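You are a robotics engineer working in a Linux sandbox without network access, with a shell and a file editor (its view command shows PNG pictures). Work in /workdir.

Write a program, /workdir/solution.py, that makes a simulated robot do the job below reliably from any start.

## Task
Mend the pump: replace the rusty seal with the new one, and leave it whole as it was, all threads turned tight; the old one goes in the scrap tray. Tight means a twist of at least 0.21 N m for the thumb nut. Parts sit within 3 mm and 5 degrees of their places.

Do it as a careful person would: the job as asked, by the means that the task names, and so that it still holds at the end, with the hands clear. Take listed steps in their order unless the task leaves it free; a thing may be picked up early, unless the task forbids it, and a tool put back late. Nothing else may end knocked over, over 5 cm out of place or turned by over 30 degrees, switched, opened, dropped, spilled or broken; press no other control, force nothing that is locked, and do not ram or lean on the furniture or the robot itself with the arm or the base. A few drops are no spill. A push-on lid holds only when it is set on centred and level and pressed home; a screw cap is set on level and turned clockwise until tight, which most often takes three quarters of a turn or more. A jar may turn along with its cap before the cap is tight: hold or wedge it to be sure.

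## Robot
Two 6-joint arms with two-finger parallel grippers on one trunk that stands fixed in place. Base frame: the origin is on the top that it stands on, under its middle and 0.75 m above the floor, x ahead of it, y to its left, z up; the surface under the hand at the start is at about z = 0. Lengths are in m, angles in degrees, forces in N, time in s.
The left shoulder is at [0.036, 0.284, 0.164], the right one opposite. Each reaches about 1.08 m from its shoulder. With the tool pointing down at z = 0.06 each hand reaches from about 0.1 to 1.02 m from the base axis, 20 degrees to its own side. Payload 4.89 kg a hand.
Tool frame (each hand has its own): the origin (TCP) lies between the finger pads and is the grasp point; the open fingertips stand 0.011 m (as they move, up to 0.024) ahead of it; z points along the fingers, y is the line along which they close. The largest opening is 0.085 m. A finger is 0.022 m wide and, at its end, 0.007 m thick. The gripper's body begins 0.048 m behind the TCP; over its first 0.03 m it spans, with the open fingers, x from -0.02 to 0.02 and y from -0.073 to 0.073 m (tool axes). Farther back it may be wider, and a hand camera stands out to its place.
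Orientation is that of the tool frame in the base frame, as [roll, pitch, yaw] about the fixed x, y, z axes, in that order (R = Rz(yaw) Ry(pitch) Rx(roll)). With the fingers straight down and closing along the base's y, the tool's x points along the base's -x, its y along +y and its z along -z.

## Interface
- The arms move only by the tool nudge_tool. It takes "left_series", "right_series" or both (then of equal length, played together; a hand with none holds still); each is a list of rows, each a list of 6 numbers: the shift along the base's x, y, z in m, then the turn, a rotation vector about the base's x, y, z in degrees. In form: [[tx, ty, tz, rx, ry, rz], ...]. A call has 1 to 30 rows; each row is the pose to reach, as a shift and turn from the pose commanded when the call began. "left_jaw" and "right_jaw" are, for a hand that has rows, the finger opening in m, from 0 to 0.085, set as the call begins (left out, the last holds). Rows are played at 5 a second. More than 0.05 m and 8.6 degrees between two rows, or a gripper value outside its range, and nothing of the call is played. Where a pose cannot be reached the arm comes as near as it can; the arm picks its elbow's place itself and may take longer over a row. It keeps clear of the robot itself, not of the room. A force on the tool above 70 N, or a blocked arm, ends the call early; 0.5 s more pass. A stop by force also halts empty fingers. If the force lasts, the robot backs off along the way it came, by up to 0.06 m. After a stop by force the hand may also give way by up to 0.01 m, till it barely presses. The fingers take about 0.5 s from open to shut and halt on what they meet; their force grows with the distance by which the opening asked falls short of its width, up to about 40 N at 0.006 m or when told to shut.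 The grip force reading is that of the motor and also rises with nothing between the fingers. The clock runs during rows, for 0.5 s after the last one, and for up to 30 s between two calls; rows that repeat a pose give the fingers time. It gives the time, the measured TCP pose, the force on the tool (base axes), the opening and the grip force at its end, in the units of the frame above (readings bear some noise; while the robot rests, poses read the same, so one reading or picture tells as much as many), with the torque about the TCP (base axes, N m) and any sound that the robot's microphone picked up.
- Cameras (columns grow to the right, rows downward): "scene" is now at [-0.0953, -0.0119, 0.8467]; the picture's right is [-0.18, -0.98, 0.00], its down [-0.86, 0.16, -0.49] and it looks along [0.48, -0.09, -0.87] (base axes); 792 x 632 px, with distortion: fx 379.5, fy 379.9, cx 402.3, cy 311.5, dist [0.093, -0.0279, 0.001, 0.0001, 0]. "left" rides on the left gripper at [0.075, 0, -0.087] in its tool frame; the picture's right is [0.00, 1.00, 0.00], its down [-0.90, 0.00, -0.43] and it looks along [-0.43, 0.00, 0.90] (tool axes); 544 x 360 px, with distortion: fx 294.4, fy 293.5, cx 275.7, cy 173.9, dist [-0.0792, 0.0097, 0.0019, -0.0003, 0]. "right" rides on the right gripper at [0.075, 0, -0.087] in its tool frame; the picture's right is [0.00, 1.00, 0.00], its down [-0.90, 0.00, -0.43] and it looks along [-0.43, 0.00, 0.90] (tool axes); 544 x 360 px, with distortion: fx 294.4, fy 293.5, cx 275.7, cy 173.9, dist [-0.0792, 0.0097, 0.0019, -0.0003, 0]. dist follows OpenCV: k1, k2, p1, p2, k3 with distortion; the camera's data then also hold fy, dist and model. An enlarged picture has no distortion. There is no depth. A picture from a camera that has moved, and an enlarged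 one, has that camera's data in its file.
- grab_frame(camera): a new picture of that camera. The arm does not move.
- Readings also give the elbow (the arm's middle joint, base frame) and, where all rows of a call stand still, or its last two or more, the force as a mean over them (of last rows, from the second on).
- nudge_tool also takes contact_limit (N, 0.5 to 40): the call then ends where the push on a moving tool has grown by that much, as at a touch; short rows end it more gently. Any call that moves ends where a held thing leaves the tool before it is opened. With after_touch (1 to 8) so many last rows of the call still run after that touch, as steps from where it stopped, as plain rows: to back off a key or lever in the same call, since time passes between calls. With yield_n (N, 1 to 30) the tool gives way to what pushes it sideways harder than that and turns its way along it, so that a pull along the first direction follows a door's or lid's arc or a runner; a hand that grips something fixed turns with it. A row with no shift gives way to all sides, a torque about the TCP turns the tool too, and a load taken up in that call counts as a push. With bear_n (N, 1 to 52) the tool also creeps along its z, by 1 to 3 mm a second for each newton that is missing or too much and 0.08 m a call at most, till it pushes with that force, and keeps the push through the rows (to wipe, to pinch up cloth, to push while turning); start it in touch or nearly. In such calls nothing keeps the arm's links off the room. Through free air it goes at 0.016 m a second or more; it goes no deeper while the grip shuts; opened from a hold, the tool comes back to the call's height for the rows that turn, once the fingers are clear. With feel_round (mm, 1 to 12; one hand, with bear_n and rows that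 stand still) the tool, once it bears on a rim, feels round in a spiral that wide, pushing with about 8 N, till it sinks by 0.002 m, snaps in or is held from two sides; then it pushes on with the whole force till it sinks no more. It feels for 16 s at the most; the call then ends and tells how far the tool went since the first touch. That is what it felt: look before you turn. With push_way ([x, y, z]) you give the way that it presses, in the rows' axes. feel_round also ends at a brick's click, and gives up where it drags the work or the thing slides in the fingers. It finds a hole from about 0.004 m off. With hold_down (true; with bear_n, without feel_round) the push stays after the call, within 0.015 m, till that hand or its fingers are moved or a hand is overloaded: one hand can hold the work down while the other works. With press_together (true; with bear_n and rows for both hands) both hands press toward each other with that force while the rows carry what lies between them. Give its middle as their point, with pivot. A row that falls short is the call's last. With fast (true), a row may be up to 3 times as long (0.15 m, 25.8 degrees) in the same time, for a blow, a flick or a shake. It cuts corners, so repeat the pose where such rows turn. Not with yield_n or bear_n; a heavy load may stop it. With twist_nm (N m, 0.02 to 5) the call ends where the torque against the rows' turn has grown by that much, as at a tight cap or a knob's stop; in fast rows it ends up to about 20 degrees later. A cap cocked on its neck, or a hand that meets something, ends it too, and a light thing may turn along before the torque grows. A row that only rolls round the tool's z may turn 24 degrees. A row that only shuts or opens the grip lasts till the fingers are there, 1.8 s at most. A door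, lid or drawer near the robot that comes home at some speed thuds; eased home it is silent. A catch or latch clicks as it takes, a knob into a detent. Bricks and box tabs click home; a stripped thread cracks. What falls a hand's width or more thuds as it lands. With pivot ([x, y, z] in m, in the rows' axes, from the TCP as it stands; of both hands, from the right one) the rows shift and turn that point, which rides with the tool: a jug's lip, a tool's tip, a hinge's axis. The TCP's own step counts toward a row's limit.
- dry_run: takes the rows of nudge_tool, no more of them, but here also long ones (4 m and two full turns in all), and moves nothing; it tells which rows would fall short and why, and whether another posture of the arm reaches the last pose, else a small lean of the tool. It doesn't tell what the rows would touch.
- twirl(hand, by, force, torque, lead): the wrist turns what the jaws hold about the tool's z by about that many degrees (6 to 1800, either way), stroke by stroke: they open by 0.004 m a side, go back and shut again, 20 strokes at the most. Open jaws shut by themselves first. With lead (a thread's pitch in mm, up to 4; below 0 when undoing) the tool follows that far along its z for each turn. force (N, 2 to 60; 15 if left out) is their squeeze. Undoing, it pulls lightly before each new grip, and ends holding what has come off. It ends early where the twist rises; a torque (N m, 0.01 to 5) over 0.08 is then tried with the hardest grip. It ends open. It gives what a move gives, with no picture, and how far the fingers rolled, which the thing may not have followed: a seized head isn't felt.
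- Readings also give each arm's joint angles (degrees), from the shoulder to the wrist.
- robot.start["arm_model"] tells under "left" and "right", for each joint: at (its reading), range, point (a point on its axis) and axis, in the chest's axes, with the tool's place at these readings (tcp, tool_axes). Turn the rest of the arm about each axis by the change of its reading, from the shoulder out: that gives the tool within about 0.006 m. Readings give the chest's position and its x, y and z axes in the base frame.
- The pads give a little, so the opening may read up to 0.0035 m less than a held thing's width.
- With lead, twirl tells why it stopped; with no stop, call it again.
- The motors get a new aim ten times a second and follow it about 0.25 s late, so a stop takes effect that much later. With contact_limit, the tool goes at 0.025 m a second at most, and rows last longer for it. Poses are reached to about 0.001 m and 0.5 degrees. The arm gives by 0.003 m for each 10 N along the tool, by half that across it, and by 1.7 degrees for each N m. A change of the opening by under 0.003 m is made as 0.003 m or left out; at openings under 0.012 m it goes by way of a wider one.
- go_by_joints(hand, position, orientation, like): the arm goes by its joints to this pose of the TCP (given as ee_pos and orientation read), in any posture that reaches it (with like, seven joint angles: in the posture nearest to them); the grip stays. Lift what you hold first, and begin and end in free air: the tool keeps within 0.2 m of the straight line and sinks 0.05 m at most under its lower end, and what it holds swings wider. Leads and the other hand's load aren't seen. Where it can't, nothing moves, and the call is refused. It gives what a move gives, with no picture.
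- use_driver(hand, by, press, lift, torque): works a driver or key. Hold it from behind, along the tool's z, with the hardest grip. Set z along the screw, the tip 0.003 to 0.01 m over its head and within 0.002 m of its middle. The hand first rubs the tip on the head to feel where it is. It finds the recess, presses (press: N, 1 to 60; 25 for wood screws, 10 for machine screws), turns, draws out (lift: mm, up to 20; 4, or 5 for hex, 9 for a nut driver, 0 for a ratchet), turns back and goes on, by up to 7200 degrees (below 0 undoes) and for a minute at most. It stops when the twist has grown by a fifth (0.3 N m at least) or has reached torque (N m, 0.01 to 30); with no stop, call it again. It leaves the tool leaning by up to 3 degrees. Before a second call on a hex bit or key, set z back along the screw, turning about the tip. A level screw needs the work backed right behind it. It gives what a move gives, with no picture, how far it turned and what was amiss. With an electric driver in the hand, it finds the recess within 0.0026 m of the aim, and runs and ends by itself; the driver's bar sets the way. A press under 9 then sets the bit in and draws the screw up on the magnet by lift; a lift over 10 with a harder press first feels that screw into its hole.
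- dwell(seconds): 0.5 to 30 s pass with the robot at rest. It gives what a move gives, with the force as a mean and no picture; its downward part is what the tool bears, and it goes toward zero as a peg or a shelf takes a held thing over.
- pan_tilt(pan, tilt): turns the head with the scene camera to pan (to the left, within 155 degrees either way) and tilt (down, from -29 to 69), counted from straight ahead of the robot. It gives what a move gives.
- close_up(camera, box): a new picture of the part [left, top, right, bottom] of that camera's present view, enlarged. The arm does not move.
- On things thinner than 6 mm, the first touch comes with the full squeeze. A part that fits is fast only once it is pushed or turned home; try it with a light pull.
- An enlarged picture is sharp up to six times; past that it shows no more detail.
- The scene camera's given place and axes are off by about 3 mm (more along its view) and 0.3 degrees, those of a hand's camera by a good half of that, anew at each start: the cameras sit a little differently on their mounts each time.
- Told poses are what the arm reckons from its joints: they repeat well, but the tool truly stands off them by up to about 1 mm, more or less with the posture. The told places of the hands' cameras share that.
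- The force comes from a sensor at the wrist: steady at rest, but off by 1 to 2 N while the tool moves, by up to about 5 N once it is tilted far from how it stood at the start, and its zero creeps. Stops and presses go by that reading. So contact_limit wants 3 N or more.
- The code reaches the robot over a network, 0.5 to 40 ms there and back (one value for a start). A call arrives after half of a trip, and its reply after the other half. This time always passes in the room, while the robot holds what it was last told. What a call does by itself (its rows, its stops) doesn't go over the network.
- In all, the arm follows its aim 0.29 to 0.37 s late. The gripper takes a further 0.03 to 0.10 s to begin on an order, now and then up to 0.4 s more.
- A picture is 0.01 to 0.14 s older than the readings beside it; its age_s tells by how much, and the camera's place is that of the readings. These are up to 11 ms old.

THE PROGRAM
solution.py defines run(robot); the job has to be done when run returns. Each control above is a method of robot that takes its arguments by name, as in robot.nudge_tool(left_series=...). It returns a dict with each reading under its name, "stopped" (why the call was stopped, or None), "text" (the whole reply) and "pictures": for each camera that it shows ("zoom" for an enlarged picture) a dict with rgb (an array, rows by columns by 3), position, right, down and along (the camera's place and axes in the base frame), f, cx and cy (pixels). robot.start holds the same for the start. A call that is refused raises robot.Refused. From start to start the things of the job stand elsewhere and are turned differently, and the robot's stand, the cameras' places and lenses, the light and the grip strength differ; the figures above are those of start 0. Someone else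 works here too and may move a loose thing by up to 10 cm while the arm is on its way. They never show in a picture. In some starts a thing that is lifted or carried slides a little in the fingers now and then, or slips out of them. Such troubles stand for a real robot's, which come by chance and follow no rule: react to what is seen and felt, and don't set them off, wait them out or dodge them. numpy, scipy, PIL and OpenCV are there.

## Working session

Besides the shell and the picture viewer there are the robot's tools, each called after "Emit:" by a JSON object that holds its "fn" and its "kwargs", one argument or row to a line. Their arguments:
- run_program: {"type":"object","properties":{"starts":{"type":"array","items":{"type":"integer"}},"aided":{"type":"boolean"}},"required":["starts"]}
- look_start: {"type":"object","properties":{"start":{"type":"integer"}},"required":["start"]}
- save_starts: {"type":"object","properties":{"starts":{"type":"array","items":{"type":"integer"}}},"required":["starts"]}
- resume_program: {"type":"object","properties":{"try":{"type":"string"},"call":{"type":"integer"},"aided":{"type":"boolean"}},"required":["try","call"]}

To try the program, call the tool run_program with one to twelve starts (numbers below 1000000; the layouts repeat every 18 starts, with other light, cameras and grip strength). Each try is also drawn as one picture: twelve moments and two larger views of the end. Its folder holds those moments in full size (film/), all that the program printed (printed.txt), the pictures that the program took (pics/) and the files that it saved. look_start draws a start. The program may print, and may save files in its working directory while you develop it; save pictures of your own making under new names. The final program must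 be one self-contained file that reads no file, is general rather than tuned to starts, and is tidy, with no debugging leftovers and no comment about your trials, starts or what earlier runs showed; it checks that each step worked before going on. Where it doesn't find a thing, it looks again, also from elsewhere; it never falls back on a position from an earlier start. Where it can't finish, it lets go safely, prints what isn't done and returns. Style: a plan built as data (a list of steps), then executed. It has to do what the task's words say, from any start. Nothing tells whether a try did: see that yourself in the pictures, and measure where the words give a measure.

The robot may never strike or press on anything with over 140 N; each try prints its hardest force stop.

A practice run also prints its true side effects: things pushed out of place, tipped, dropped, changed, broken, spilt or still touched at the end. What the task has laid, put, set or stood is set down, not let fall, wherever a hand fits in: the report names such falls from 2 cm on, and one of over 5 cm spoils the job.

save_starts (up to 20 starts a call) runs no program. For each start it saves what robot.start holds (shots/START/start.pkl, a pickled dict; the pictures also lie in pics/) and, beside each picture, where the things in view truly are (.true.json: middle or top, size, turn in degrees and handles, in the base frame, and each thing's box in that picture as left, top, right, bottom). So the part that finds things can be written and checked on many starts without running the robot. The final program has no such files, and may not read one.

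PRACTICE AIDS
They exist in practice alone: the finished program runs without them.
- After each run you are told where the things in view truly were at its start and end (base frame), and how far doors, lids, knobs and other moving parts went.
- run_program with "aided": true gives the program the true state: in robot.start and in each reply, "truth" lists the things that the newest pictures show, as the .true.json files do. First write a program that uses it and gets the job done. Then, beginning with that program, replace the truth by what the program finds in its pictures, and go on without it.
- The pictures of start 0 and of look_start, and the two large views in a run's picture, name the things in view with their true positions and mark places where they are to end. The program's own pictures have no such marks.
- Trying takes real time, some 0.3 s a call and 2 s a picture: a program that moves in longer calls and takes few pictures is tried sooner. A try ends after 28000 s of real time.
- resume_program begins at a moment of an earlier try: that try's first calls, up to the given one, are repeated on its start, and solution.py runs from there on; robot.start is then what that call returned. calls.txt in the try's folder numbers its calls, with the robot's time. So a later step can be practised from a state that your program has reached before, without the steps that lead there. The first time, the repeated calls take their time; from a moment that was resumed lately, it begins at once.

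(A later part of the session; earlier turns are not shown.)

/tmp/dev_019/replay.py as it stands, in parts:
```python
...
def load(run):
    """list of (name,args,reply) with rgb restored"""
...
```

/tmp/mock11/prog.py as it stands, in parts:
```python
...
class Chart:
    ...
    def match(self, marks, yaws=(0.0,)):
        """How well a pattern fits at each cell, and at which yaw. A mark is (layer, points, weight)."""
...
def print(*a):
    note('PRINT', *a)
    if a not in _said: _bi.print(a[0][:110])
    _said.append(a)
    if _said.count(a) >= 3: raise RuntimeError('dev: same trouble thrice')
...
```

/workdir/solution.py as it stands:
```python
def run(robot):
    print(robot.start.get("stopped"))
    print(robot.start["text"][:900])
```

Emit:
{"fn": "resume_program", "kwargs": {
  "try": "019_start611",
  "call": 588,
  "aided": false
}}

```text
start 611: the program ran to its end; ended at 820 s after 0 calls; force stops 1, the hardest at 70 N; side effects: pump cap is still touched; picture: runs/021_start611/film.png
truly, at the start (base frame, m): new seal middle [0.271, -0.1, 0.006], turned -28.0 degrees; pump cover middle [0.204, 0.1, 0.176], turned -90.0 degrees; thumb nut middle [0.257, 0.1, 0.169], turned -90.0 degrees; thumb nut middle [0.164, 0.154, 0.169], turned -90.0 degrees; thumb nut middle [0.164, 0.046, 0.169], turned -90.0 degrees; pump scrap top [0.205, -0.23, 0.004], turned -90.0 degrees; leaflet middle [0.442, 0.392, 0.133], turned -103.0 degrees
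truly, at the end (base frame, m): new seal middle [0.195, 0.1, 0.131], turned -20.0 degrees; impeller middle [0.195, 0.1, 0.147], turned -90.0 degrees; diffuser plate middle [0.331, -0.01, 0.011], turned -70.0 degrees; pump cover middle [0.476, -0.018, 0.022], turned -89.0 degrees; shaft cap middle [0.195, 0.1, 0.165], turned -90.0 degrees; thumb nut middle [0.369, -0.098, 0.008], turned -112.0 degrees; thumb nut middle [0.346, -0.162, 0.008], turned -138.0 degrees; thumb nut middle [0.418, -0.146, 0.008], turned -113.0 degrees; rusty seal middle [0.222, -0.229, 0.01], turned -90.0 degrees; pump scrap top [0.205, -0.23, 0.004], turned -90.0 degrees; spare pump motor middle [0.196, 0.089, 0.09], turned -90.0 degrees; scrap tray middle [0.205, -0.23, 0.014], turned -90.0 degrees; leaflet middle [0.442, 0.392, 0.133], turned -103.0 degrees
stopped in row 17 (right hand): the force on the tool changed by as much as was asked; the commanded pose now lies on the row's line, as far along as the tool got
time: 820.0
left_ee_pos: [0.1998, 0.9003, 0.4501]
left_orientation: [180.0, -0.2, -150.7]
left_ft_force: [-0.8, -0.2, 0.6]
left_ft_torque: [0.06, -0.13, 0.0]
left_finger_gap: 0.0852
left_finger_force: 0.1
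left_joint angles: [-89.2, 0.6, 0.0, 74.2, 74.6, 90.1, -59.9]
left_elbow: [0.0669, 0.424, 0.589]
right_ee_pos: [0.1939, 0.1001, 0.1957]
right_orientation: [179.9, 0.0, 179.8]
right_ft_force: [0.1, 0.7, 1.7]
right_ft_torque: [-0.02, -0.06, 0.02]
right_finger_gap: 0.0
right_finger_force: 27.8
right_joint angles: [61.1, 7.6, 0.0, 104.5, 112.2, 89.9, 61.2]
right_elbow: [0.0808, -0.3669, 0.585]
right joints allow a turn about the tool's z of: [110.0, -230.0]
chest position: [0.0001, 0.0, 0.1639]
chest axes: [[1.0, 0.0, 0.0], [0.0, 1.0, 0.0], [0.0, 0.0, 1.0]]
head pan, tilt: [-4.9, 65.9]
heard: snap
stops so far: 1, the hardest at 70 N
stopped in row 17 (right hand): the force on the tool cha
```

```bash
cd /workdir; cp solution.py /tmp/probe.py; cp /tmp/solution_019.py solution.py; cmp solution.py /tmp/solution_019.py && echo restored; cat runs/021_start611/printed.txt; ls runs/021_start611 runs/021_start611/* | head -30; python - <<'E'
import pickle,glob
def replies(p):
    with open(p,'rb') as f:
        while True:
            try: yield pickle.load(f)
            except EOFError: return
import os
for p in sorted(glob.glob('/workdir/runs/*/replies.pkl')):
    hits=[(i,n,{a:b for a,b in k.items() if 'series' not in a},[l for l in o.get('text','').split('\n') if 'stops so far' in l]) for i,(n,k,o) in enumerate(replies(p)) if 'stops so far' in o.get('text','')]
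    if hits: print(p.split('/')[-2],len(hits),hits[0], [h[0] for h in hits[:5]])
E
```

```text
restored
stopped in row 17 (right hand): the force on the tool changed by as much as was asked; the commanded pose now lies on the row's line, as far along as the tool got
time: 820.0
left_ee_pos: [0.1998, 0.9003, 0.4501]
left_orientation: [180.0, -0.2, -150.7]
left_ft_force: [-0.8, -0.2, 0.6]
left_ft_torque: [0.06, -0.13, 0.0]
left_finger_gap: 0.0852
left_finger_force: 0.1
left_joint angles: [-89.2, 0.6, 0.0, 74.2, 74.6, 90.1, -59.9]
left_elbow: [0.0669, 0.424, 0.589]
right_ee_pos: [0.1939, 0.1001, 0.1957]
right_orientation: [179.9, 0.0, 179.8]
right_ft_force: [0.1, 0.7, 1.7]
right_ft_torque: [-0.02, -0.06, 0.02]
right_finger_gap: 0.0
right_finger_force: 27.8
right_joint angles: [61.1, 7.6, 0.0, 104.5, 112.2, 89.9, 61.2]
right_elbow: [0.0808, -0.3669, 0.585]
right joints allow a turn about the tool's z of: [110.0, -230.0]
chest position: [0.0001, 0.0, 0.1639]
chest axes: [[1.0, 0.0, 0.0], [0.0, 1.0, 0.0], [0.0, 0.0, 1.0]]
head pan, tilt: [-4.9, 65.9]
heard: snap
stops so far: 1, the hardest at 70 N
stopped in row 17 (right hand): the force on the tool cha
runs/021_start611/calls.txt
runs/021_start611/film.png
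runs/021_start611/printed.txt
runs/021_start611/solution.py

runs/021_start611:
calls.txt
film
film.png
printed.txt
solution.py

runs/021_start611/film:
00_0s.png
01_31s.png
02_75s.png
03_99s.png
04_149s.png
05_189s.png
06_269s.png
07_339s.png
08_471s.png
09_585s.png
10_758s.png
11_820s.png
009_start25 9 (116, 'nudge_tool', {'right_jaw': 0.0}, ['stops so far: 1, the hardest at 70 N']) [116, 118, 120, 122, 123]
010_start42 92 (29, 'nudge_tool', {'right_jaw': 0.0}, ['stops so far: 1, the hardest at 70 N']) [29, 30, 31, 32, 33]
010_start47 52 (75, 'nudge_tool', {'contact_limit': 4}, ['stops so far: 1, the hardest at 70 N']) [75, 76, 77, 79, 80]
010_start55 33 (99, 'nudge_tool', {'right_jaw': 0.0}, ['stops so far: 1, the hardest at 70 N']) [99, 100, 101, 102, 103]
018_start502 481 (300, 'nudge_tool', {}, ['stops so far: 1, the hardest at 70 N']) [300, 301, 302, 303, 305]
018_start506 384 (385, 'nudge_tool', {}, ['stops so far: 1, the hardest at 82 N']) [385, 386, 387, 389, 391]
018_start509 336 (261, 'nudge_tool', {}, ['stops so far: 1, the hardest at 70 N']) [261, 262, 263, 264, 266]
```

```bash
cd /workdir; python - <<'E'
import pickle,glob
def replies(p):
    with open(p,'rb') as f:
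        while True:
            try: yield pickle.load(f)
            except EOFError: return
for r in ['009_start25','010_start42','010_start47','010_start55','018_start502','018_start506','018_start509']:
    R=list(replies(f'runs/{r}/replies.pkl'))
    i=next(i for i,(n,k,o) in enumerate(R) if 'stops so far' in o.get('text',''))
    print('==',r,i)
    for n,k,o in R[max(i-2,0):i+1]:
        if 'time' not in o or n!='nudge_tool': print('  ',n); continue
        rows=k.get('right_series',[[0]*6])
        print('  ',o['time'],n,len(rows),[round(x,4) for x in rows[-1]],{a:b for a,b in k.items() if 'series' not in a},o['right_ee_pos'],o['right_ft_force'],o['right_finger_gap'],'|',(o['stopped'] or '')[:150])
E
```

```text
== 009_start25 116
   125.6 nudge_tool 3 [0.0, 0.0, -0.05, 0.0, 0.0, 0.0] {} [0.4749, -0.1196, 0.0261] [1.0, 0.3, 0.4] 0.0452 | 
   close_up
   126.4 nudge_tool 1 [0.0, 0.0, 0.0, 0.0, 0.0, 0.0] {'right_jaw': 0.0} [0.4749, -0.1195, 0.0264] [0.9, 0.0, 1.1] 0.024 | stopped in row 1 (right hand): the force on the tool passed its limit at 70 N (the readings are from after the stop); the commanded pose is now the me
== 010_start42 29
   37.0 nudge_tool 5 [0.0, 0.0, 0.184, -0.0, 0.0, -0.0] {} [0.3133, -0.0979, 0.2699] [0.4, 0.1, -0.3] 0.0452 | 
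   39.2 nudge_tool 7 [0.0, 0.0, -0.244, 0.0, 0.0, -0.0] {} [0.3129, -0.0995, 0.032] [-4.5, -4.7, 19.2] 0.0467 | 
   40.1 nudge_tool 1 [0.0, 0.0, 0.0, 0.0, 0.0, 0.0] {'right_jaw': 0.0} [0.3129, -0.1012, 0.0345] [0.1, -0.2, 0.1] 0.0091 | stopped in row 1 (right hand): the force on the tool passed its limit at 70 N (the readings are from after the stop); the commanded pose is now the me
== 010_start47 75
   100.1 nudge_tool 7 [0.0, -0.0, -0.225, 0.0, 0.0, 0.0] {} [0.3644, -0.0804, 0.0451] [0.6, -0.1, 0.3] 0.0239 | 
   close_up
   102.4 nudge_tool 9 [0.0, 0.0, -0.026, 0.0, 0.0, -0.0] {'contact_limit': 4} [0.3646, -0.0798, 0.0263] [-0.6, -1.0, 1.4] 0.0239 | stopped in row 9 (right hand): the force on the tool passed its limit at 70 N (the readings are from after the stop); the commanded pose is now the me
== 010_start55 99
   grab_frame
   132.9 nudge_tool 2 [0.0, 0.0, -0.06, -0.0, 0.0, 0.0] {} [0.4447, -0.1002, 0.0256] [0.3, 0.5, 0.2] 0.0447 | 
   133.7 nudge_tool 1 [0.0, 0.0, 0.0, 0.0, 0.0, 0.0] {'right_jaw': 0.0} [0.4445, -0.1002, 0.0259] [-0.3, -0.7, 2.2] 0.026 | stopped in row 1 (right hand): the force on the tool passed its limit at 70 N (the readings are from after the stop); the commanded pose is now the me
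== 018_start502 300
   759.1 nudge_tool 22 [-0.0375, 0.0056, 0.0, 16.1723, 10.0123, -162.5243] {} [0.1273, 0.0017, 0.2491] [0.8, 0.3, -0.5] 0.0261 | 
   760.6 nudge_tool 4 [-0.0051, 0.0008, 0.0, 5.2871, 2.134, -21.5743] {} [0.1214, 0.0029, 0.2487] [1.3, 0.0, -1.2] 0.0261 | 
   762.2 nudge_tool 5 [0.0, -0.0, -0.1512, -0.0193, 0.023, 0.03] {} [0.1217, 0.0035, 0.1185] [0.7, -0.2, 0.2] 0.0261 | stopped in row 5 (right hand): the force on the tool passed its limit at 70 N (the readings are from after the stop); the commanded pose is now the me
== 018_start506 385
   955.6 nudge_tool 3 [0.0, -0.0001, -0.0584, -0.0475, 0.0008, -0.0372] {'right_jaw': 0.085} [0.3505, -0.3249, 0.0607] [-4.4, 9.4, 29.7] 0.0852 | 
   close_up
   956.7 nudge_tool 3 [-0.0272, 0.0468, -0.0223, 0.44, 0.4703, -0.1962] {} [0.3434, -0.3086, 0.0569] [-1.0, 2.7, 6.7] 0.0849 | stopped in row 3 (right hand): the force on the tool passed its limit at 82 N (the readings are from after the stop); the commanded pose is now the me
== 018_start509 261
   690.0 nudge_tool 21 [-0.0324, -0.0043, 0.0, 12.9261, 15.7882, -160.2369] {} [0.132, 0.0413, 0.248] [0.2, -1.5, -0.8] 0.026 | 
   691.1 nudge_tool 2 [-0.0015, -0.0002, 0.0, 1.5536, 1.3428, -7.4135] {} [0.1306, 0.0403, 0.2489] [0.3, -1.1, -1.0] 0.026 | 
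   692.3 nudge_tool 6 [-0.0001, 0.0001, -0.1812, -0.0665, 0.0048, -0.0678] {} [0.1308, 0.041, 0.1805] [-1.8, -3.4, 3.9] 0.026 | stopped in row 4 (right hand): the force on the tool passed its limit at 70 N (the readings are from after the stop); the commanded pose is now the me
```

```bash
cd /workdir; python - <<'E'
import re
import numpy as np
def load(p):
    r=[];t=0
    for l in open(p):
        m=re.match(r'(\d+) ([\d.]+) s (\w+)',l)
        if m:
            tt=float(m[2]); r.append((int(m[1]),round(tt-t,1),m[3],tt)); t=tt
    return r
a=load('runs/019_start611/calls.txt'); b=load('runs/020_start611/calls.txt')
n,m=len(a),len(b)
INF=1e9
D=np.full((n+1,m+1),INF); D[0,0]=0; P={}
for i in range(n+1):
    for j in range(max(0,i-12),min(m,i+12)+1):
        if i==j==0: continue
        c=[]
        if i and j and a[i-1][2]==b[j-1][2]: c.append((D[i-1,j-1]+min(abs(a[i-1][1]-b[j-1][1]),2),(i-1,j-1)))
        if i: c.append((D[i-1,j]+2,(i-1,j)))
        if j: c.append((D[i,j-1]+2,(i,j-1)))
        D[i,j],P[i,j]=min(c)
i,j=n,m; out=[]
while (i,j)!=(0,0):
    pi,pj=P[i,j]
    out.append((a[i-1] if pi<i else None,b[j-1] if pj<j else None)); i,j=pi,pj
log={int(re.match(r'\s+#(\d+)',l)[1]):l.strip() for l in open('runs/020_start611/log.txt') if re.match(r'\s+#(\d+)',l)}
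for x,y in out[::-1]:
    if x and y and x[0]<=588 and x[2]=='nudge_tool' and (abs(x[1]-y[1])>0.15 or x[1]<0.95): print(x[:2],y[:2],log.get(y[0],'')[:150])
E
grep -n "STEP\|PRINT" runs/020_start611/log.txt | sed -n 10,14p; sed -n 421,500p runs/020_start611/log.txt | cut -c1-200
```

```text
(74, 0.8) (74, 0.8) #74 t=126(10s) r nudge n=1 {} | p [0.2565, 0.0998, 0.1946] o [-179.9, 0.1, 43.4] F [-0.4, -0.8, -1.6] T [-0.02, 0.04, 0.03] gap 0.0281 37.5 q6 -168.1
(96, 1.2) (96, 1.0) #96 t=163(2s) r nudge n=1 {'right_jaw': 0.085} | p [0.1944, 0.0994, 0.2251] o [-179.8, -0.2, -115.2] F [0.2, -0.2, -0.3] T [0.04, 0.02, 0.0] gap 0.084
(105, 1.0) (105, 1.6) #105 t=173(3s) r nudge n=1 {'right_jaw': 0.0413} | p [0.1632, 0.1534, 0.288] o [179.8, 0.0, 78.5] F [0.4, -0.1, -0.4] T [0.02, 0.05, 0.01] gap 0.0408 
(115, 1.0) (115, 1.5) #115 t=194(7s) r nudge n=1 {'right_jaw': 0.0363} | p [0.1642, 0.1543, 0.1902] o [-179.9, -0.1, 54.9] F [0.0, 0.1, -0.4] T [-0.02, 0.01, 0.0] gap 0.036
(121, 1.1) (121, 1.5) #121 t=213(6s) r nudge n=1 {'right_jaw': 0.0363} | p [0.1635, 0.1533, 0.1933] o [-179.8, 0.1, 54.7] F [0.2, -0.3, -0.4] T [0.04, 0.03, 0.0] gap 0.036 
(123, 4.0) (123, 4.3) #123 t=221(26s) r nudge n=16 {'right_jaw': 0.0} | p [0.1635, 0.1535, 0.1936] o [179.9, 0.0, 54.5] F [0.3, -0.2, -0.1] T [-0.07, 0.06, -0.01] gap 0.028
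(129, 0.8) (129, 0.9) #129 t=233(4s) r nudge n=1 {} | p [0.1635, 0.1536, 0.1955] o [-179.8, 0.1, 54.4] F [-0.2, -1.2, -0.8] T [0.07, 0.03, 0.03] gap 0.026 37.5 q6 -168.0
(130, 1.0) (130, 0.8) #130 t=234(2s) r nudge n=1 {'right_jaw': 0.0363} | p [0.1635, 0.1536, 0.1955] o [-179.8, 0.1, 54.4] F [0.3, -0.4, -0.7] T [0.06, 0.04, 0.01] gap 0.036
(135, 2.6) (135, 2.8) #135 t=247(12s) r nudge n=11 {'contact_limit': 15} | p [0.1634, 0.153, 0.2488] o [179.9, 0.1, 54.4] F [0.1, -0.1, -1.1] T [0.01, 0.01, 0.0] gap 0.0281
(151, 2.9) (151, 3.1) #151 t=270(5s) r nudge n=11 {} | p [0.1943, 0.0996, 0.2247] o [180.0, 0.1, -115.0] F [0.6, -0.2, -0.4] T [0.02, 0.09, 0.02] gap 0.042 0.0 q6 -3.9
(161, 1.0) (161, 1.3) #161 t=281(3s) r nudge n=1 {'right_jaw': 0.0413} | p [0.1634, 0.0463, 0.2882] o [180.0, 0.2, 73.2] F [0.3, 0.1, -0.2] T [-0.01, 0.06, -0.01] gap 0.041
(163, 3.7) (163, 3.9) #163 t=284(9s) r nudge n=16 {'contact_limit': 6} | p [0.1642, 0.0456, 0.2274] o [180.0, 0.2, 73.2] F [0.2, -0.2, 0.1] T [0.02, 0.02, 0.01] gap 0.0413 
(170, 4.2) (170, 4.0) #170 t=300(47s) r nudge n=16 {'right_jaw': 0.0} | p [0.1636, 0.0461, 0.1904] o [179.9, 0.1, 48.9] F [-2.4, 4.6, -1.0] T [-0.08, 0.04, -0.02] gap 0.028
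(171, 1.0) (171, 1.5) #171 t=302(10s) r nudge n=1 {'right_jaw': 0.0363} | p [0.1636, 0.0462, 0.1904] o [179.9, 0.1, 49.0] F [0.5, 0.2, -0.9] T [-0.04, 0.07, 0.0] gap 0.0367
(177, 1.5) (177, 1.0) #177 t=320(6s) r nudge n=1 {'right_jaw': 0.0363} | p [0.1645, 0.0457, 0.1928] o [-179.8, 0.1, 49.3] F [0.3, 0.1, -0.7] T [0.0, 0.04, 0.0] gap 0.0367 0
(180, 1.0) (180, 1.4) #180 t=329(9s) r nudge n=1 {'right_jaw': 0.0363} | p [0.1634, 0.0455, 0.1938] o [-179.8, 0.0, 49.4] F [0.4, 0.1, -1.2] T [0.0, 0.08, 0.0] gap 0.036 0.
(185, 0.8) (185, 0.8) #185 t=340(8s) r nudge n=1 {} | p [0.1634, 0.0457, 0.1949] o [-179.7, 0.1, 49.4] F [-2.6, 0.9, -3.0] T [0.07, 0.1, 0.0] gap 0.0281 37.9 q6 -168.4
(229, 2.4) (229, 2.7) #229 t=403(8s) r nudge n=10 {} | p [0.4823, -0.0414, 0.3305] o [-179.6, 0.1, 179.9] F [-0.2, -0.3, -3.6] T [0.03, -0.03, 0.01] gap 0.0319 37.9 q6 28.5
(235, 1.6) (235, 1.9) #235 t=413(4s) r nudge n=6 {} | p [0.4822, -0.0416, 0.1123] o [179.9, 0.0, 179.9] F [-0.2, -0.3, -1.0] T [0.04, -0.02, 0.01] gap 0.0456 0.0 q6 28.3
(240, 2.9) (240, 2.6) #240 t=417(5s) r nudge n=10 {} | p [0.1943, 0.0997, 0.2248] o [180.0, -0.2, -115.1] F [0.3, -0.6, -0.7] T [0.09, 0.05, 0.01] gap 0.0456 0.1 q6 -3.8
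(241, 1.0) (241, 1.2) #241 t=418(2s) r nudge n=1 {'right_jaw': 0.085} | p [0.1944, 0.0997, 0.2247] o [-180.0, -0.2, -114.6] F [0.3, -0.5, -0.7] T [0.09, 0.06, 0.02] gap 0.0
(253, 3.6) (253, 3.9) #253 t=433(7s) r nudge n=16 {'contact_limit': 6} | p [0.1948, 0.0997, 0.2191] o [179.8, -0.1, 180.0] F [0.3, 0.2, -0.6] T [-0.02, 0.05, 0.01] gap 0.05
(266, 2.5) (266, 2.3) #266 t=448(7s) r nudge n=8 {'contact_limit': 5} | p [0.3304, -0.0095, 0.0422] o [179.9, 0.1, -159.9] F [0.0, -0.2, -0.8] T [0.03, 0.01, 0.02] gap 0.03
(275, 1.1) (275, 1.3) #275 t=458(2s) r nudge n=1 {'right_jaw': 0.085} | p [0.1942, 0.0998, 0.2254] o [180.0, -0.1, -115.0] F [0.2, -0.2, -0.2] T [0.03, 0.04, 0.02] gap 0.08
(298, 2.9) (300, 2.6) #300 t=487(9s) r nudge n=10 {'contact_limit': 15} | p [0.1938, 0.0995, 0.2426] o [-179.9, 0.0, -179.8] F [0.2, -0.2, -0.8] T [0.04, 0.04, -0.01] gap 0
(325, 3.7) (327, 3.9) #327 t=519(7s) r nudge n=16 {'contact_limit': 6} | p [0.1945, 0.1001, 0.2116] o [179.9, 0.0, 179.8] F [-0.4, -0.2, -0.5] T [0.04, -0.04, 0.0] gap 0.03
(331, 2.7) (333, 2.9) #333 t=526(8s) r nudge n=11 {'contact_limit': 15} | p [0.194, 0.0996, 0.2209] o [179.9, 0.0, 179.8] F [1.0, 0.3, -1.8] T [-0.04, 0.16, -0.01] gap 0.02
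(338, 2.3) (340, 2.5) #340 t=535(8s) r nudge n=9 {'contact_limit': 5} | p [0.3382, -0.2335, 0.0442] o [-180.0, 0.1, 179.8] F [0.0, -0.3, -2.2] T [0.04, 0.01, 0.02] gap 0.02
(377, 2.7) (379, 2.9) #379 t=578(11s) r nudge n=11 {'contact_limit': 15} | p [0.1947, 0.0994, 0.2011] o [180.0, 0.0, -180.0] F [-0.1, -0.2, -0.9] T [0.02, 0.0, 0.0] gap 0.0
(422, 3.9) (424, 3.6) #424 t=624(6s) r nudge n=15 {'contact_limit': 6} | p [0.2708, -0.1003, 0.0671] o [180.0, 0.0, 179.9] F [-0.2, 0.2, -0.6] T [-0.03, -0.02, 0.01] gap 0.
(456, 2.1) (458, 1.2) #458 t=657(3s) r nudge n=3 {} | p [0.1954, -0.0407, 0.2999] o [-179.8, 20.1, -154.8] F [0.0, -0.1, -1.2] T [0.05, -0.06, 0.02] gap 0.0852 0.0 q6 30.8
(457, 1.6) (459, 1.9) #459 t=659(4s) r nudge n=6 {'right_jaw': 0.085} | p [0.1952, -0.0402, 0.1134] o [179.9, 20.1, -154.9] F [-0.2, -0.2, -0.8] T [0.05, -0.06, 0.02] gap 0
(462, 1.1) (464, 1.3) #464 t=660(2s) r nudge n=3 {} | p [0.1953, -0.0403, 0.1637] o [179.9, 20.1, -154.9] F [-0.4, -0.6, -1.4] T [0.12, -0.09, 0.03] gap 0.0852 0.2 q6 30.8
(463, 4.8) (465, 4.0) #465 t=664(8s) r nudge n=17 {} | p [0.2488, -0.057, 0.1637] o [-179.8, 20.0, -60.3] F [-0.8, -1.1, -1.0] T [0.15, -0.08, -0.06] gap 0.0852 0.0 q6 -88.
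(464, 1.4) (466, 1.2) #466 t=666(2s) r nudge n=3 {'right_jaw': 0.085} | p [0.249, -0.0575, 0.113] o [-179.9, 19.9, -59.9] F [0.1, -1.1, -0.9] T [0.18, 0.04, -0.02] gap 0.08
(470, 5.0) (472, 5.2) #472 t=672(8s) r nudge n=23 {} | p [0.2339, -0.0325, 0.1703] o [178.6, -4.4, 135.5] F [-0.5, -0.6, -1.0] T [0.1, -0.06, 0.0] gap 0.0852 0.1 q6 89.4
(477, 4.2) (479, 4.8) #479 t=688(10s) r nudge n=21 {} | p [0.2288, -0.0434, 0.1748] o [176.4, 8.0, -113.3] F [-0.2, -0.2, -1.1] T [0.06, -0.01, 0.0] gap 0.0852 0.0 q6 -23.8
(491, 2.8) (493, 3.3) #493 t=706(10s) r nudge n=13 {} | p [0.4215, -0.226, 0.1019] o [-179.9, 10.1, -179.7] F [0.2, 0.0, -1.1] T [-0.01, 0.02, 0.02] gap 0.0252 38.0 q6 9.9
(495, 1.9) (497, 2.1) #497 t=712(5s) r nudge n=11 {'contact_limit': 4} | p [0.4219, -0.2257, 0.0272] o [-179.9, 10.1, 179.8] F [-0.4, 0.1, -0.8] T [-0.01, -0.1, 0.02] gap 0
(502, 1.6) (504, 1.3) #504 t=717(2s) r nudge n=3 {} | p [0.4258, -0.226, 0.1264] o [179.9, -0.2, -179.8] F [-0.2, 0.0, -0.8] T [0.0, -0.03, 0.0] gap 0.04 0.0 q6 8.8
(504, 3.9) (506, 3.7) #506 t=720(6s) r nudge n=15 {'contact_limit': 6} | p [0.4261, -0.2258, 0.0666] o [179.9, -0.2, -179.8] F [-0.2, -0.1, -0.8] T [0.02, -0.02, 0.02] gap 
(514, 3.2) (516, 3.8) #516 t=733(13s) r nudge n=16 {} | p [0.1939, 0.0995, 0.233] o [179.8, -0.2, -74.5] F [0.2, -0.2, -1.3] T [0.03, 0.02, 0.01] gap 0.0252 38.1 q6 -44.4
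(518, 1.3) (520, 1.1) #520 t=742(3s) r nudge n=4 {'contact_limit': 8} | p [0.1945, 0.1003, 0.1517] o [179.8, -0.3, -74.5] F [0.2, 0.4, -0.2] T [-0.03, -0.01, 0.02] gap 0.02
(524, 1.1) (526, 2.0) #526 t=748(3s) r nudge n=7 {} | p [0.1941, 0.0996, 0.2246] o [179.9, 0.1, -115.0] F [-0.5, 0.2, -0.9] T [-0.02, -0.06, 0.0] gap 0.04 0.0 q6 -4.0
(525, 1.0) (527, 1.3) #527 t=749(2s) r nudge n=1 {'right_jaw': 0.085} | p [0.1952, 0.0994, 0.2246] o [179.9, 0.1, -115.0] F [-0.3, -0.1, -0.9] T [0.02, -0.02, 0.0] gap 0.08
(533, 3.6) (535, 3.8) #535 t=758(7s) r nudge n=16 {} | p [0.3369, -0.2349, 0.2247] o [-179.9, 0.1, -179.9] F [-0.3, 0.3, -1.0] T [-0.04, -0.03, 0.0] gap 0.0852 0.1 q6 10.0
(536, 3.7) (538, 3.9) #538 t=763(6s) r nudge n=16 {'contact_limit': 6} | p [0.338, -0.2342, 0.0739] o [-179.9, 0.2, -179.9] F [0.2, -0.2, -0.6] T [0.04, 0.04, 0.01] gap 0.0
(556, 1.1) (558, 1.6) #558 t=790(3s) r nudge n=2 {'right_jaw': 0.085} | p [0.1939, 0.0994, 0.2254] o [-180.0, -0.2, 115.2] F [-0.3, -0.1, -0.3] T [0.03, -0.04, 0.02] gap 0.
363:STEP put the rusty seal in the scrap tray
421:STEP fit the new seal
431:PRINT fit the new seal: the new seal is not where it was
439:STEP fit the new seal
532:STEP fit the impeller
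STEP fit the new seal
   chose [270.5, -100.9, 26.6] yaw 180 lean 0 dry 99
  #421 t=618(5s) r nudge n=11 {} | p [0.2708, -0.1015, 0.2248] o [180.0, 0.0, 179.9] F [0.1, 0.1, -0.7] T [-0.02, 0.03, 0.0] gap 0.0852 0.0 q6 36.1
  #422 t=620(3s) r nudge n=4 {'right_jaw': 0.0398} | p [0.2703, -0.1006, 0.1262] o [180.0, 0.0, 179.9] F [0.1, -0.1, -1.0] T [0.01, 0.03, 0.02] gap 0.0404 0.1 q6 36.2
  #423 picture 78 close_up {'camera': 'right', 'box': [194, 91, 357, 199]}
   confirm new seal True [270.5, -100.0, 0.0] tilt 0.0 yaw -0.0 share 0.79 n 159 col 0.89 
  #424 t=624(6s) r nudge n=15 {'contact_limit': 6} | p [0.2708, -0.1003, 0.0671] o [180.0, 0.0, 179.9] F [-0.2, 0.2, -0.6] T [-0.03, -0.02, 0.01] gap 0.0404 0.0 q6 36.2
  #425 picture 79 close_up {'camera': 'right', 'box': [195, 126, 358, 234]}
   confirm new seal False [270.5, -100.0, 0.0] tilt 0.0 yaw -0.0 share 0.00 n 155 col 0.00 
  #426 t=625(2s) r nudge n=3 {} | p [0.2705, -0.1006, 0.1267] o [180.0, 0.1, 179.9] F [-0.1, 0.1, -1.0] T [-0.01, -0.01, 0.0] gap 0.0404 0.1 q6 36.2
PRINT fit the new seal: the new seal is not where it was
  #429 t=627(3s) r nudge n=5 {} | p [0.2703, -0.101, 0.2602] o [180.0, 0.1, 179.9] F [-0.3, -0.6, -1.0] T [0.07, -0.02, 0.0] gap 0.0404 0.0 q6 36.2
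  #430 t=630(4s) r nudge n=11 {} | p [0.1947, 0.0997, 0.26] o [-180.0, 0.0, -115.2] F [0.5, -0.5, -1.0] T [0.08, 0.06, 0.01] gap 0.0404 0.0 q6 -3.8
  #431 t=631(2s) r nudge n=1 {'right_jaw': 0.085} | p [0.1946, 0.0997, 0.26] o [180.0, 0.0, -114.8] F [0.2, -0.5, -0.8] T [0.07, 0.02, 0.0] gap 0.0852 0.0 q6 -4.2
  #432 picture 80 close_up {'camera': 'right', 'box': [110, 45, 442, 265]}
  #435 t=635(8s) r nudge n=18 {} | p [0.1947, 0.0998, 0.2596] o [-179.9, 0.0, 115.1] F [0.0, -0.5, -0.8] T [0.06, 0.0, 0.01] gap 0.0852 0.0 q6 125.9
  #436 picture 81 close_up {'camera': 'right', 'box': [110, 46, 442, 265]}
   pump True [194.3, 99.4] yaw 0.08 share 0.64 worst 0.62 n 1915 views 2 
STEP fit the new seal
  #439 t=637(3s) r nudge n=3 {} | p [0.1947, 0.0996, 0.3004] o [-179.9, 0.0, 115.2] F [-0.5, -0.3, -1.2] T [0.05, -0.05, -0.01] gap 0.0852 0.0 q6 125.8
  #440 t=639(4s) r nudge n=7 {} | p [0.2708, -0.1004, 0.2999] o [-179.9, -0.2, 110.3] F [0.1, -0.3, -0.9] T [0.04, 0.04, 0.01] gap 0.0852 0.1 q6 105.7
  #441 picture 82 grab_frame {'camera': 'right'}
  #444 t=642(6s) r nudge n=13 {} | p [0.2706, -0.1002, 0.2997] o [180.0, -0.1, -159.9] F [0.0, 0.2, -1.1] T [-0.03, 0.03, 0.01] gap 0.0852 0.2 q6 16.0
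  #445 picture 83 grab_frame {'camera': 'right'}
  #448 t=646(5s) r nudge n=13 {} | p [0.2705, -0.1001, 0.3001] o [179.9, -0.1, -70.1] F [-0.2, 0.1, -0.7] T [-0.01, -0.02, 0.0] gap 0.0852 0.1 q6 -73.6
  #449 picture 84 grab_frame {'camera': 'right'}
  #452 t=649(7s) r nudge n=13 {} | p [0.2705, -0.0999, 0.2999] o [179.8, -0.1, 20.1] F [-0.1, 0.0, -0.7] T [0.0, -0.01, 0.0] gap 0.0852 0.1 q6 -163.7
  #453 picture 85 grab_frame {'camera': 'right'}
   sightings new seal [[229.5, -24.5, 10.0], [196.8, 122.9, 186.0], [331.5, -9.5, 10.0]]
   chose [195.4, -40.4, 113.4] yaw -155 lean 20 dry 113
  #457 t=656(9s) r nudge n=23 {} | p [0.2016, -0.0454, 0.2999] o [-175.4, 17.8, -140.5] F [0.2, -0.6, -1.1] T [0.12, -0.01, 0.05] gap 0.0852 0.0 q6 15.5
  #458 t=657(3s) r nudge n=3 {} | p [0.1954, -0.0407, 0.2999] o [-179.8, 20.1, -154.8] F [0.0, -0.1, -1.2] T [0.05, -0.06, 0.02] gap 0.0852 0.0 q6 30.8
  #459 t=659(4s) r nudge n=6 {'right_jaw': 0.085} | p [0.1952, -0.0402, 0.1134] o [179.9, 20.1, -154.9] F [-0.2, -0.2, -0.8] T [0.05, -0.06, 0.02] gap 0.0852 0.1 q6 30.8
  #460 picture 86 close_up {'camera': 'right', 'box': [185, 90, 366, 210]}
   chose [248.3, -57.1, 113.4] yaw -60 lean 20 dry 116
  #464 t=660(2s) r nudge n=3 {} | p [0.1953, -0.0403, 0.1637] o [179.9, 20.1, -154.9] F [-0.4, -0.6, -1.4] T [0.12, -0.09, 0.03] gap 0.0852 0.2 q6 30.8
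  #465 t=664(8s) r nudge n=17 {} | p [0.2488, -0.057, 0.1637] o [-179.8, 20.0, -60.3] F [-0.8, -1.1, -1.0] T [0.15, -0.08, -0.06] gap 0.0852 0.0 q6 -88.9
  #466 t=666(2s) r nudge n=3 {'right_jaw': 0.085} | p [0.249, -0.0575, 0.113] o [-179.9, 19.9, -59.9] F [0.1, -1.1, -0.9] T [0.18, 0.04, -0.02] gap 0.0852 0.1 q6 -89.6
  #467 picture 87 close_up {'camera': 'right', 'box': [186, 91, 367, 211]}
   chose [229.5, -24.5, 120.0] yaw 85 lean 0 dry 119
  #471 t=667(2s) r nudge n=3 {} | p [0.2483, -0.0569, 0.1702] o [-179.9, 19.9, -59.9] F [-0.3, -0.4, -1.2] T [0.1, 0.0, -0.03] gap 0.0852 0.1 q6 -89.4
  #472 t=672(8s) r nudge n=23 {} | p [0.2339, -0.0325, 0.1703] o [178.6, -4.4, 135.5] F [-0.5, -0.6, -1.0] T [0.1, -0.06, 0.0] gap 0.0852 0.1 q6 89.4
  #473 t=675(4s) r nudge n=8 {} | p [0.2297, -0.0245, 0.1701] o [179.9, 0.0, 84.8] F [-0.2, -0.2, -0.6] T [0.03, -0.01, 0.01] gap 0.0852 0.1 q6 143.9
  #474 t=676(2s) r nudge n=3 {'right_jaw': 0.085} | p [0.2298, -0.0243, 0.1202] o [179.9, 0.0, 84.8] F [-0.4, 0.5, -0.4] T [-0.06, -0.05, 0.01] gap 0.0852 0.2 q6 143.8
  #475 picture 88 close_up {'camera': 'right', 'box': [185, 90, 366, 210]}
   confirm new seal True [229.1, -25.4, 0.0] tilt 0.0 yaw -0.0 share 0.77 n 474 col 0.90 
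   chose [229.1, -28.7, 26.6] yaw -90 lean 10 dry 122
  #478 t=683(2s) r nudge n=3 {} | p [0.2297, -0.0245, 0.1752] o [179.9, -0.1, 84.8] F [0.3, 0.2, -1.2] T [-0.03, 0.05, -0.01] gap 0.0852 0.1 q6 143.8
  #479 t=688(10s) r nudge n=21 {} | p [0.2288, -0.0434, 0.1748] o [176.4, 8.0, -113.3] F [-0.2, -0.2, -1.1] T [0.06, -0.01, 0.0] gap 0.0852 0.0 q6 -23.8
  #480 t=690(3s) r nudge n=4 {} | p [0.2285, -0.0461, 0.1748] o [179.8, 9.9, -90.1] F [0.1, -0.3, -1.0] T [0.06, 0.03, 0.0] gap 0.0852 0.0 q6 -47.6
  #481 t=691(2s) r nudge n=3 {'right_jaw': 0.0398} | p [0.2286, -0.0459, 0.1248] o [-179.8, 10.2, -90.0] F [-0.7, -0.3, -1.1] T [0.07, -0.11, -0.01] gap 0.04 0.0 q6 -47.6
  #482 picture 89 close_up {'camera': 'right', 'box': [194, 89, 357, 197]}
   confirm new seal True [229.2, -25.6, 0.0] tilt 0.0 yaw -0.0 share 0.83 n 159 col 0.88 
  #483 t=695(6s) r nudge n=15 {'contact_limit': 6} | p [0.2298, -0.0356, 0.0658] o [-179.8, 10.2, -90.0] F [-0.5, -0.4, -0.6] T [0.06, -0.06, 0.0] gap 0.04 0.1 q6 -46.5
  #484 picture 90 close_up {'camera': 'right', 'box': [196, 125, 359, 233]}
   confirm new seal True [228.9, -25.5, 0.0] tilt 0.0 yaw -0.0 share 0.84 n 157 col 0.92 
  #485 t=698(6s) r nudge n=11 {'contact_limit': 6} | p [0.2294, -0.0292, 0.0271] o [-179.8, 10.2, -90.0] F [0.0, 0.0, -1.2] T [0.05, 0.0, 0.01] gap 0.04 0.0 q6 -45.7
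  #486 picture 91 close_up {'camera': 'right', 'box': [183, 158, 371, 282]}
   confirm new seal True [229.3, -25.3, 0.0] tilt 0.0 yaw -0.0 share 0.86 n 153 col 0.90 
  #487 t=699(3s) r nudge n=1 {'right_jaw': 0.0} | p [0.2293, -0.0293, 0.0272] o [-179.8, 10.2, -90.0] F [0.1, -0.7, -1.0] T [0.12, 0.01, 0.01] gap 0.0252 38.1 q6 -45.7
  #488 picture 92 close_up {'camera': 'right', 'box': [182, 158, 370, 282]}
   confirm new seal True [229.6, -25.1, 0.0] tilt 0.0 yaw -0.0 share 0.82 n 139 col 0.82 
   grasped new seal [0.5, -0.2, 27.6] tilt 169.9
  #489 t=701(8s) r nudge n=10 {'contact_limit': 15} | p [0.229, -0.0372, 0.0755] o [-179.8, 10.2, -90.0] F [-0.1, -0.9, -1.2] T [0.16, -0.01, 0.0] gap 0.0252 38.0 q6 -46.5
   chose [421.6, -225.8, 27.2] yaw 180 lean 10 dry 124
  #492 t=702(3s) r nudge n=2 {} | p [0.2286, -0.0374, 0.1025] o [-179.8, 10.2, -90.0] F [0.2, -0.6, -1.6] T [0.13, 0.04, 0.0] gap 0.0252 37.2 q6 -46.5
  #493 t=706(10s) r nudge n=13 {} | p [0.4215, -0.226, 0.1019] o [-179.9, 10.1, -179.7] F [0.2, 0.0, -1.1] T [-0.01, 0.02, 0.02] gap 0.0252 38.0 q6 9.9
  #494 t=707(4s) r nudge n=2 {} | p [0.4219, -0.2258, 0.0777] o [-179.9, 10.1, 179.9] F [0.0, 0.4, -0.6] T [-0.05, -0.02, 0.01] gap 0.0252 37.5 q6 10.3
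  #495 picture 93 close_up {'camera': 'right', 'box': [46, 56, 505, 360]}
   grip new seal  [0.6, -0.3, 27.6] tilt 169.7 steady 0.83 slid 0.85 n 140 slid at [0.6, -0.3, 27.8] world [425.9, -226.3, 50.1] 
  #496 t=709(7s) r nudge n=9 {'contact_limit': 5} | p [0.4216, -0.2257, 0.0373] o [-179.9, 10.1, 179.8] F [0.0, 0.1, -0.9] T [0.0, 0.0, 0.02] gap 0.0252 38.1 q6 10.4
  #497 t=712(5s) r nudge n=11 {'contact_limit': 4} | p [0.4219, -0.2257, 0.0272] o [-179.9, 10.1, 179.8] F [-0.4, 0.1, -0.8] T [-0.01, -0.1, 0.02] gap 0.0252 37.6 q6 10.4 STOP stopped in row 7 (right 
  #498 t=712(2s) r nudge n=1 {'right_jaw': 0.0398} | p [0.4219, -0.2257, 0.0271] o [-179.9, 10.1, 179.8] F [-0.5, -0.1, -1.2] T [0.02, -0.08, 0.02] gap 0.04 0.0 q6 10.4
  #499 t=714(3s) r nudge n=5 {} | p [0.4217, -0.2259, 0.087] o [-179.9, 10.1, 179.8] F [-0.1, 0.5, -1.3] T [-0.05, -0.04, -0.01] gap 0.04 0.0 q6 10.4
  #500 picture 94 close_up {'camera': 'right', 'box': [194, 97, 358, 205]}
   confirm new seal True [425.7, -226.2, 0.0] tilt 0.0 yaw -90.2 share 0.84 n 159 col 0.91 
   chose [425.7, -226.2, 26.6] yaw 180 lean 0 dry 126
  #503 t=715(2s) r nudge n=2 {} | p [0.4213, -0.226, 0.1268] o [-179.9, 10.1, 179.8] F [-0.1, 0.0, -1.3] T [0.0, -0.04, -0.02] gap 0.04 0.0 q6 10.4
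  #504 t=717(2s) r nudge n=3 {} | p [0.4258, -0.226, 0.1264] o [179.9, -0.2, -179.8] F [-0.2, 0.0, -0.8] T [0.0, -0.03, 0.0] gap 0.04 0.0 q6 8.8
  #505 picture 95 close_up {'camera': 'right', 'box': [194, 91, 357, 199]}
```

```bash
cd /workdir; cmp solution.py /tmp/solution_019.py && cmp solution.py runs/019_start600/solution.py && echo "tidy file in place"
```

```text
tidy file in place
```

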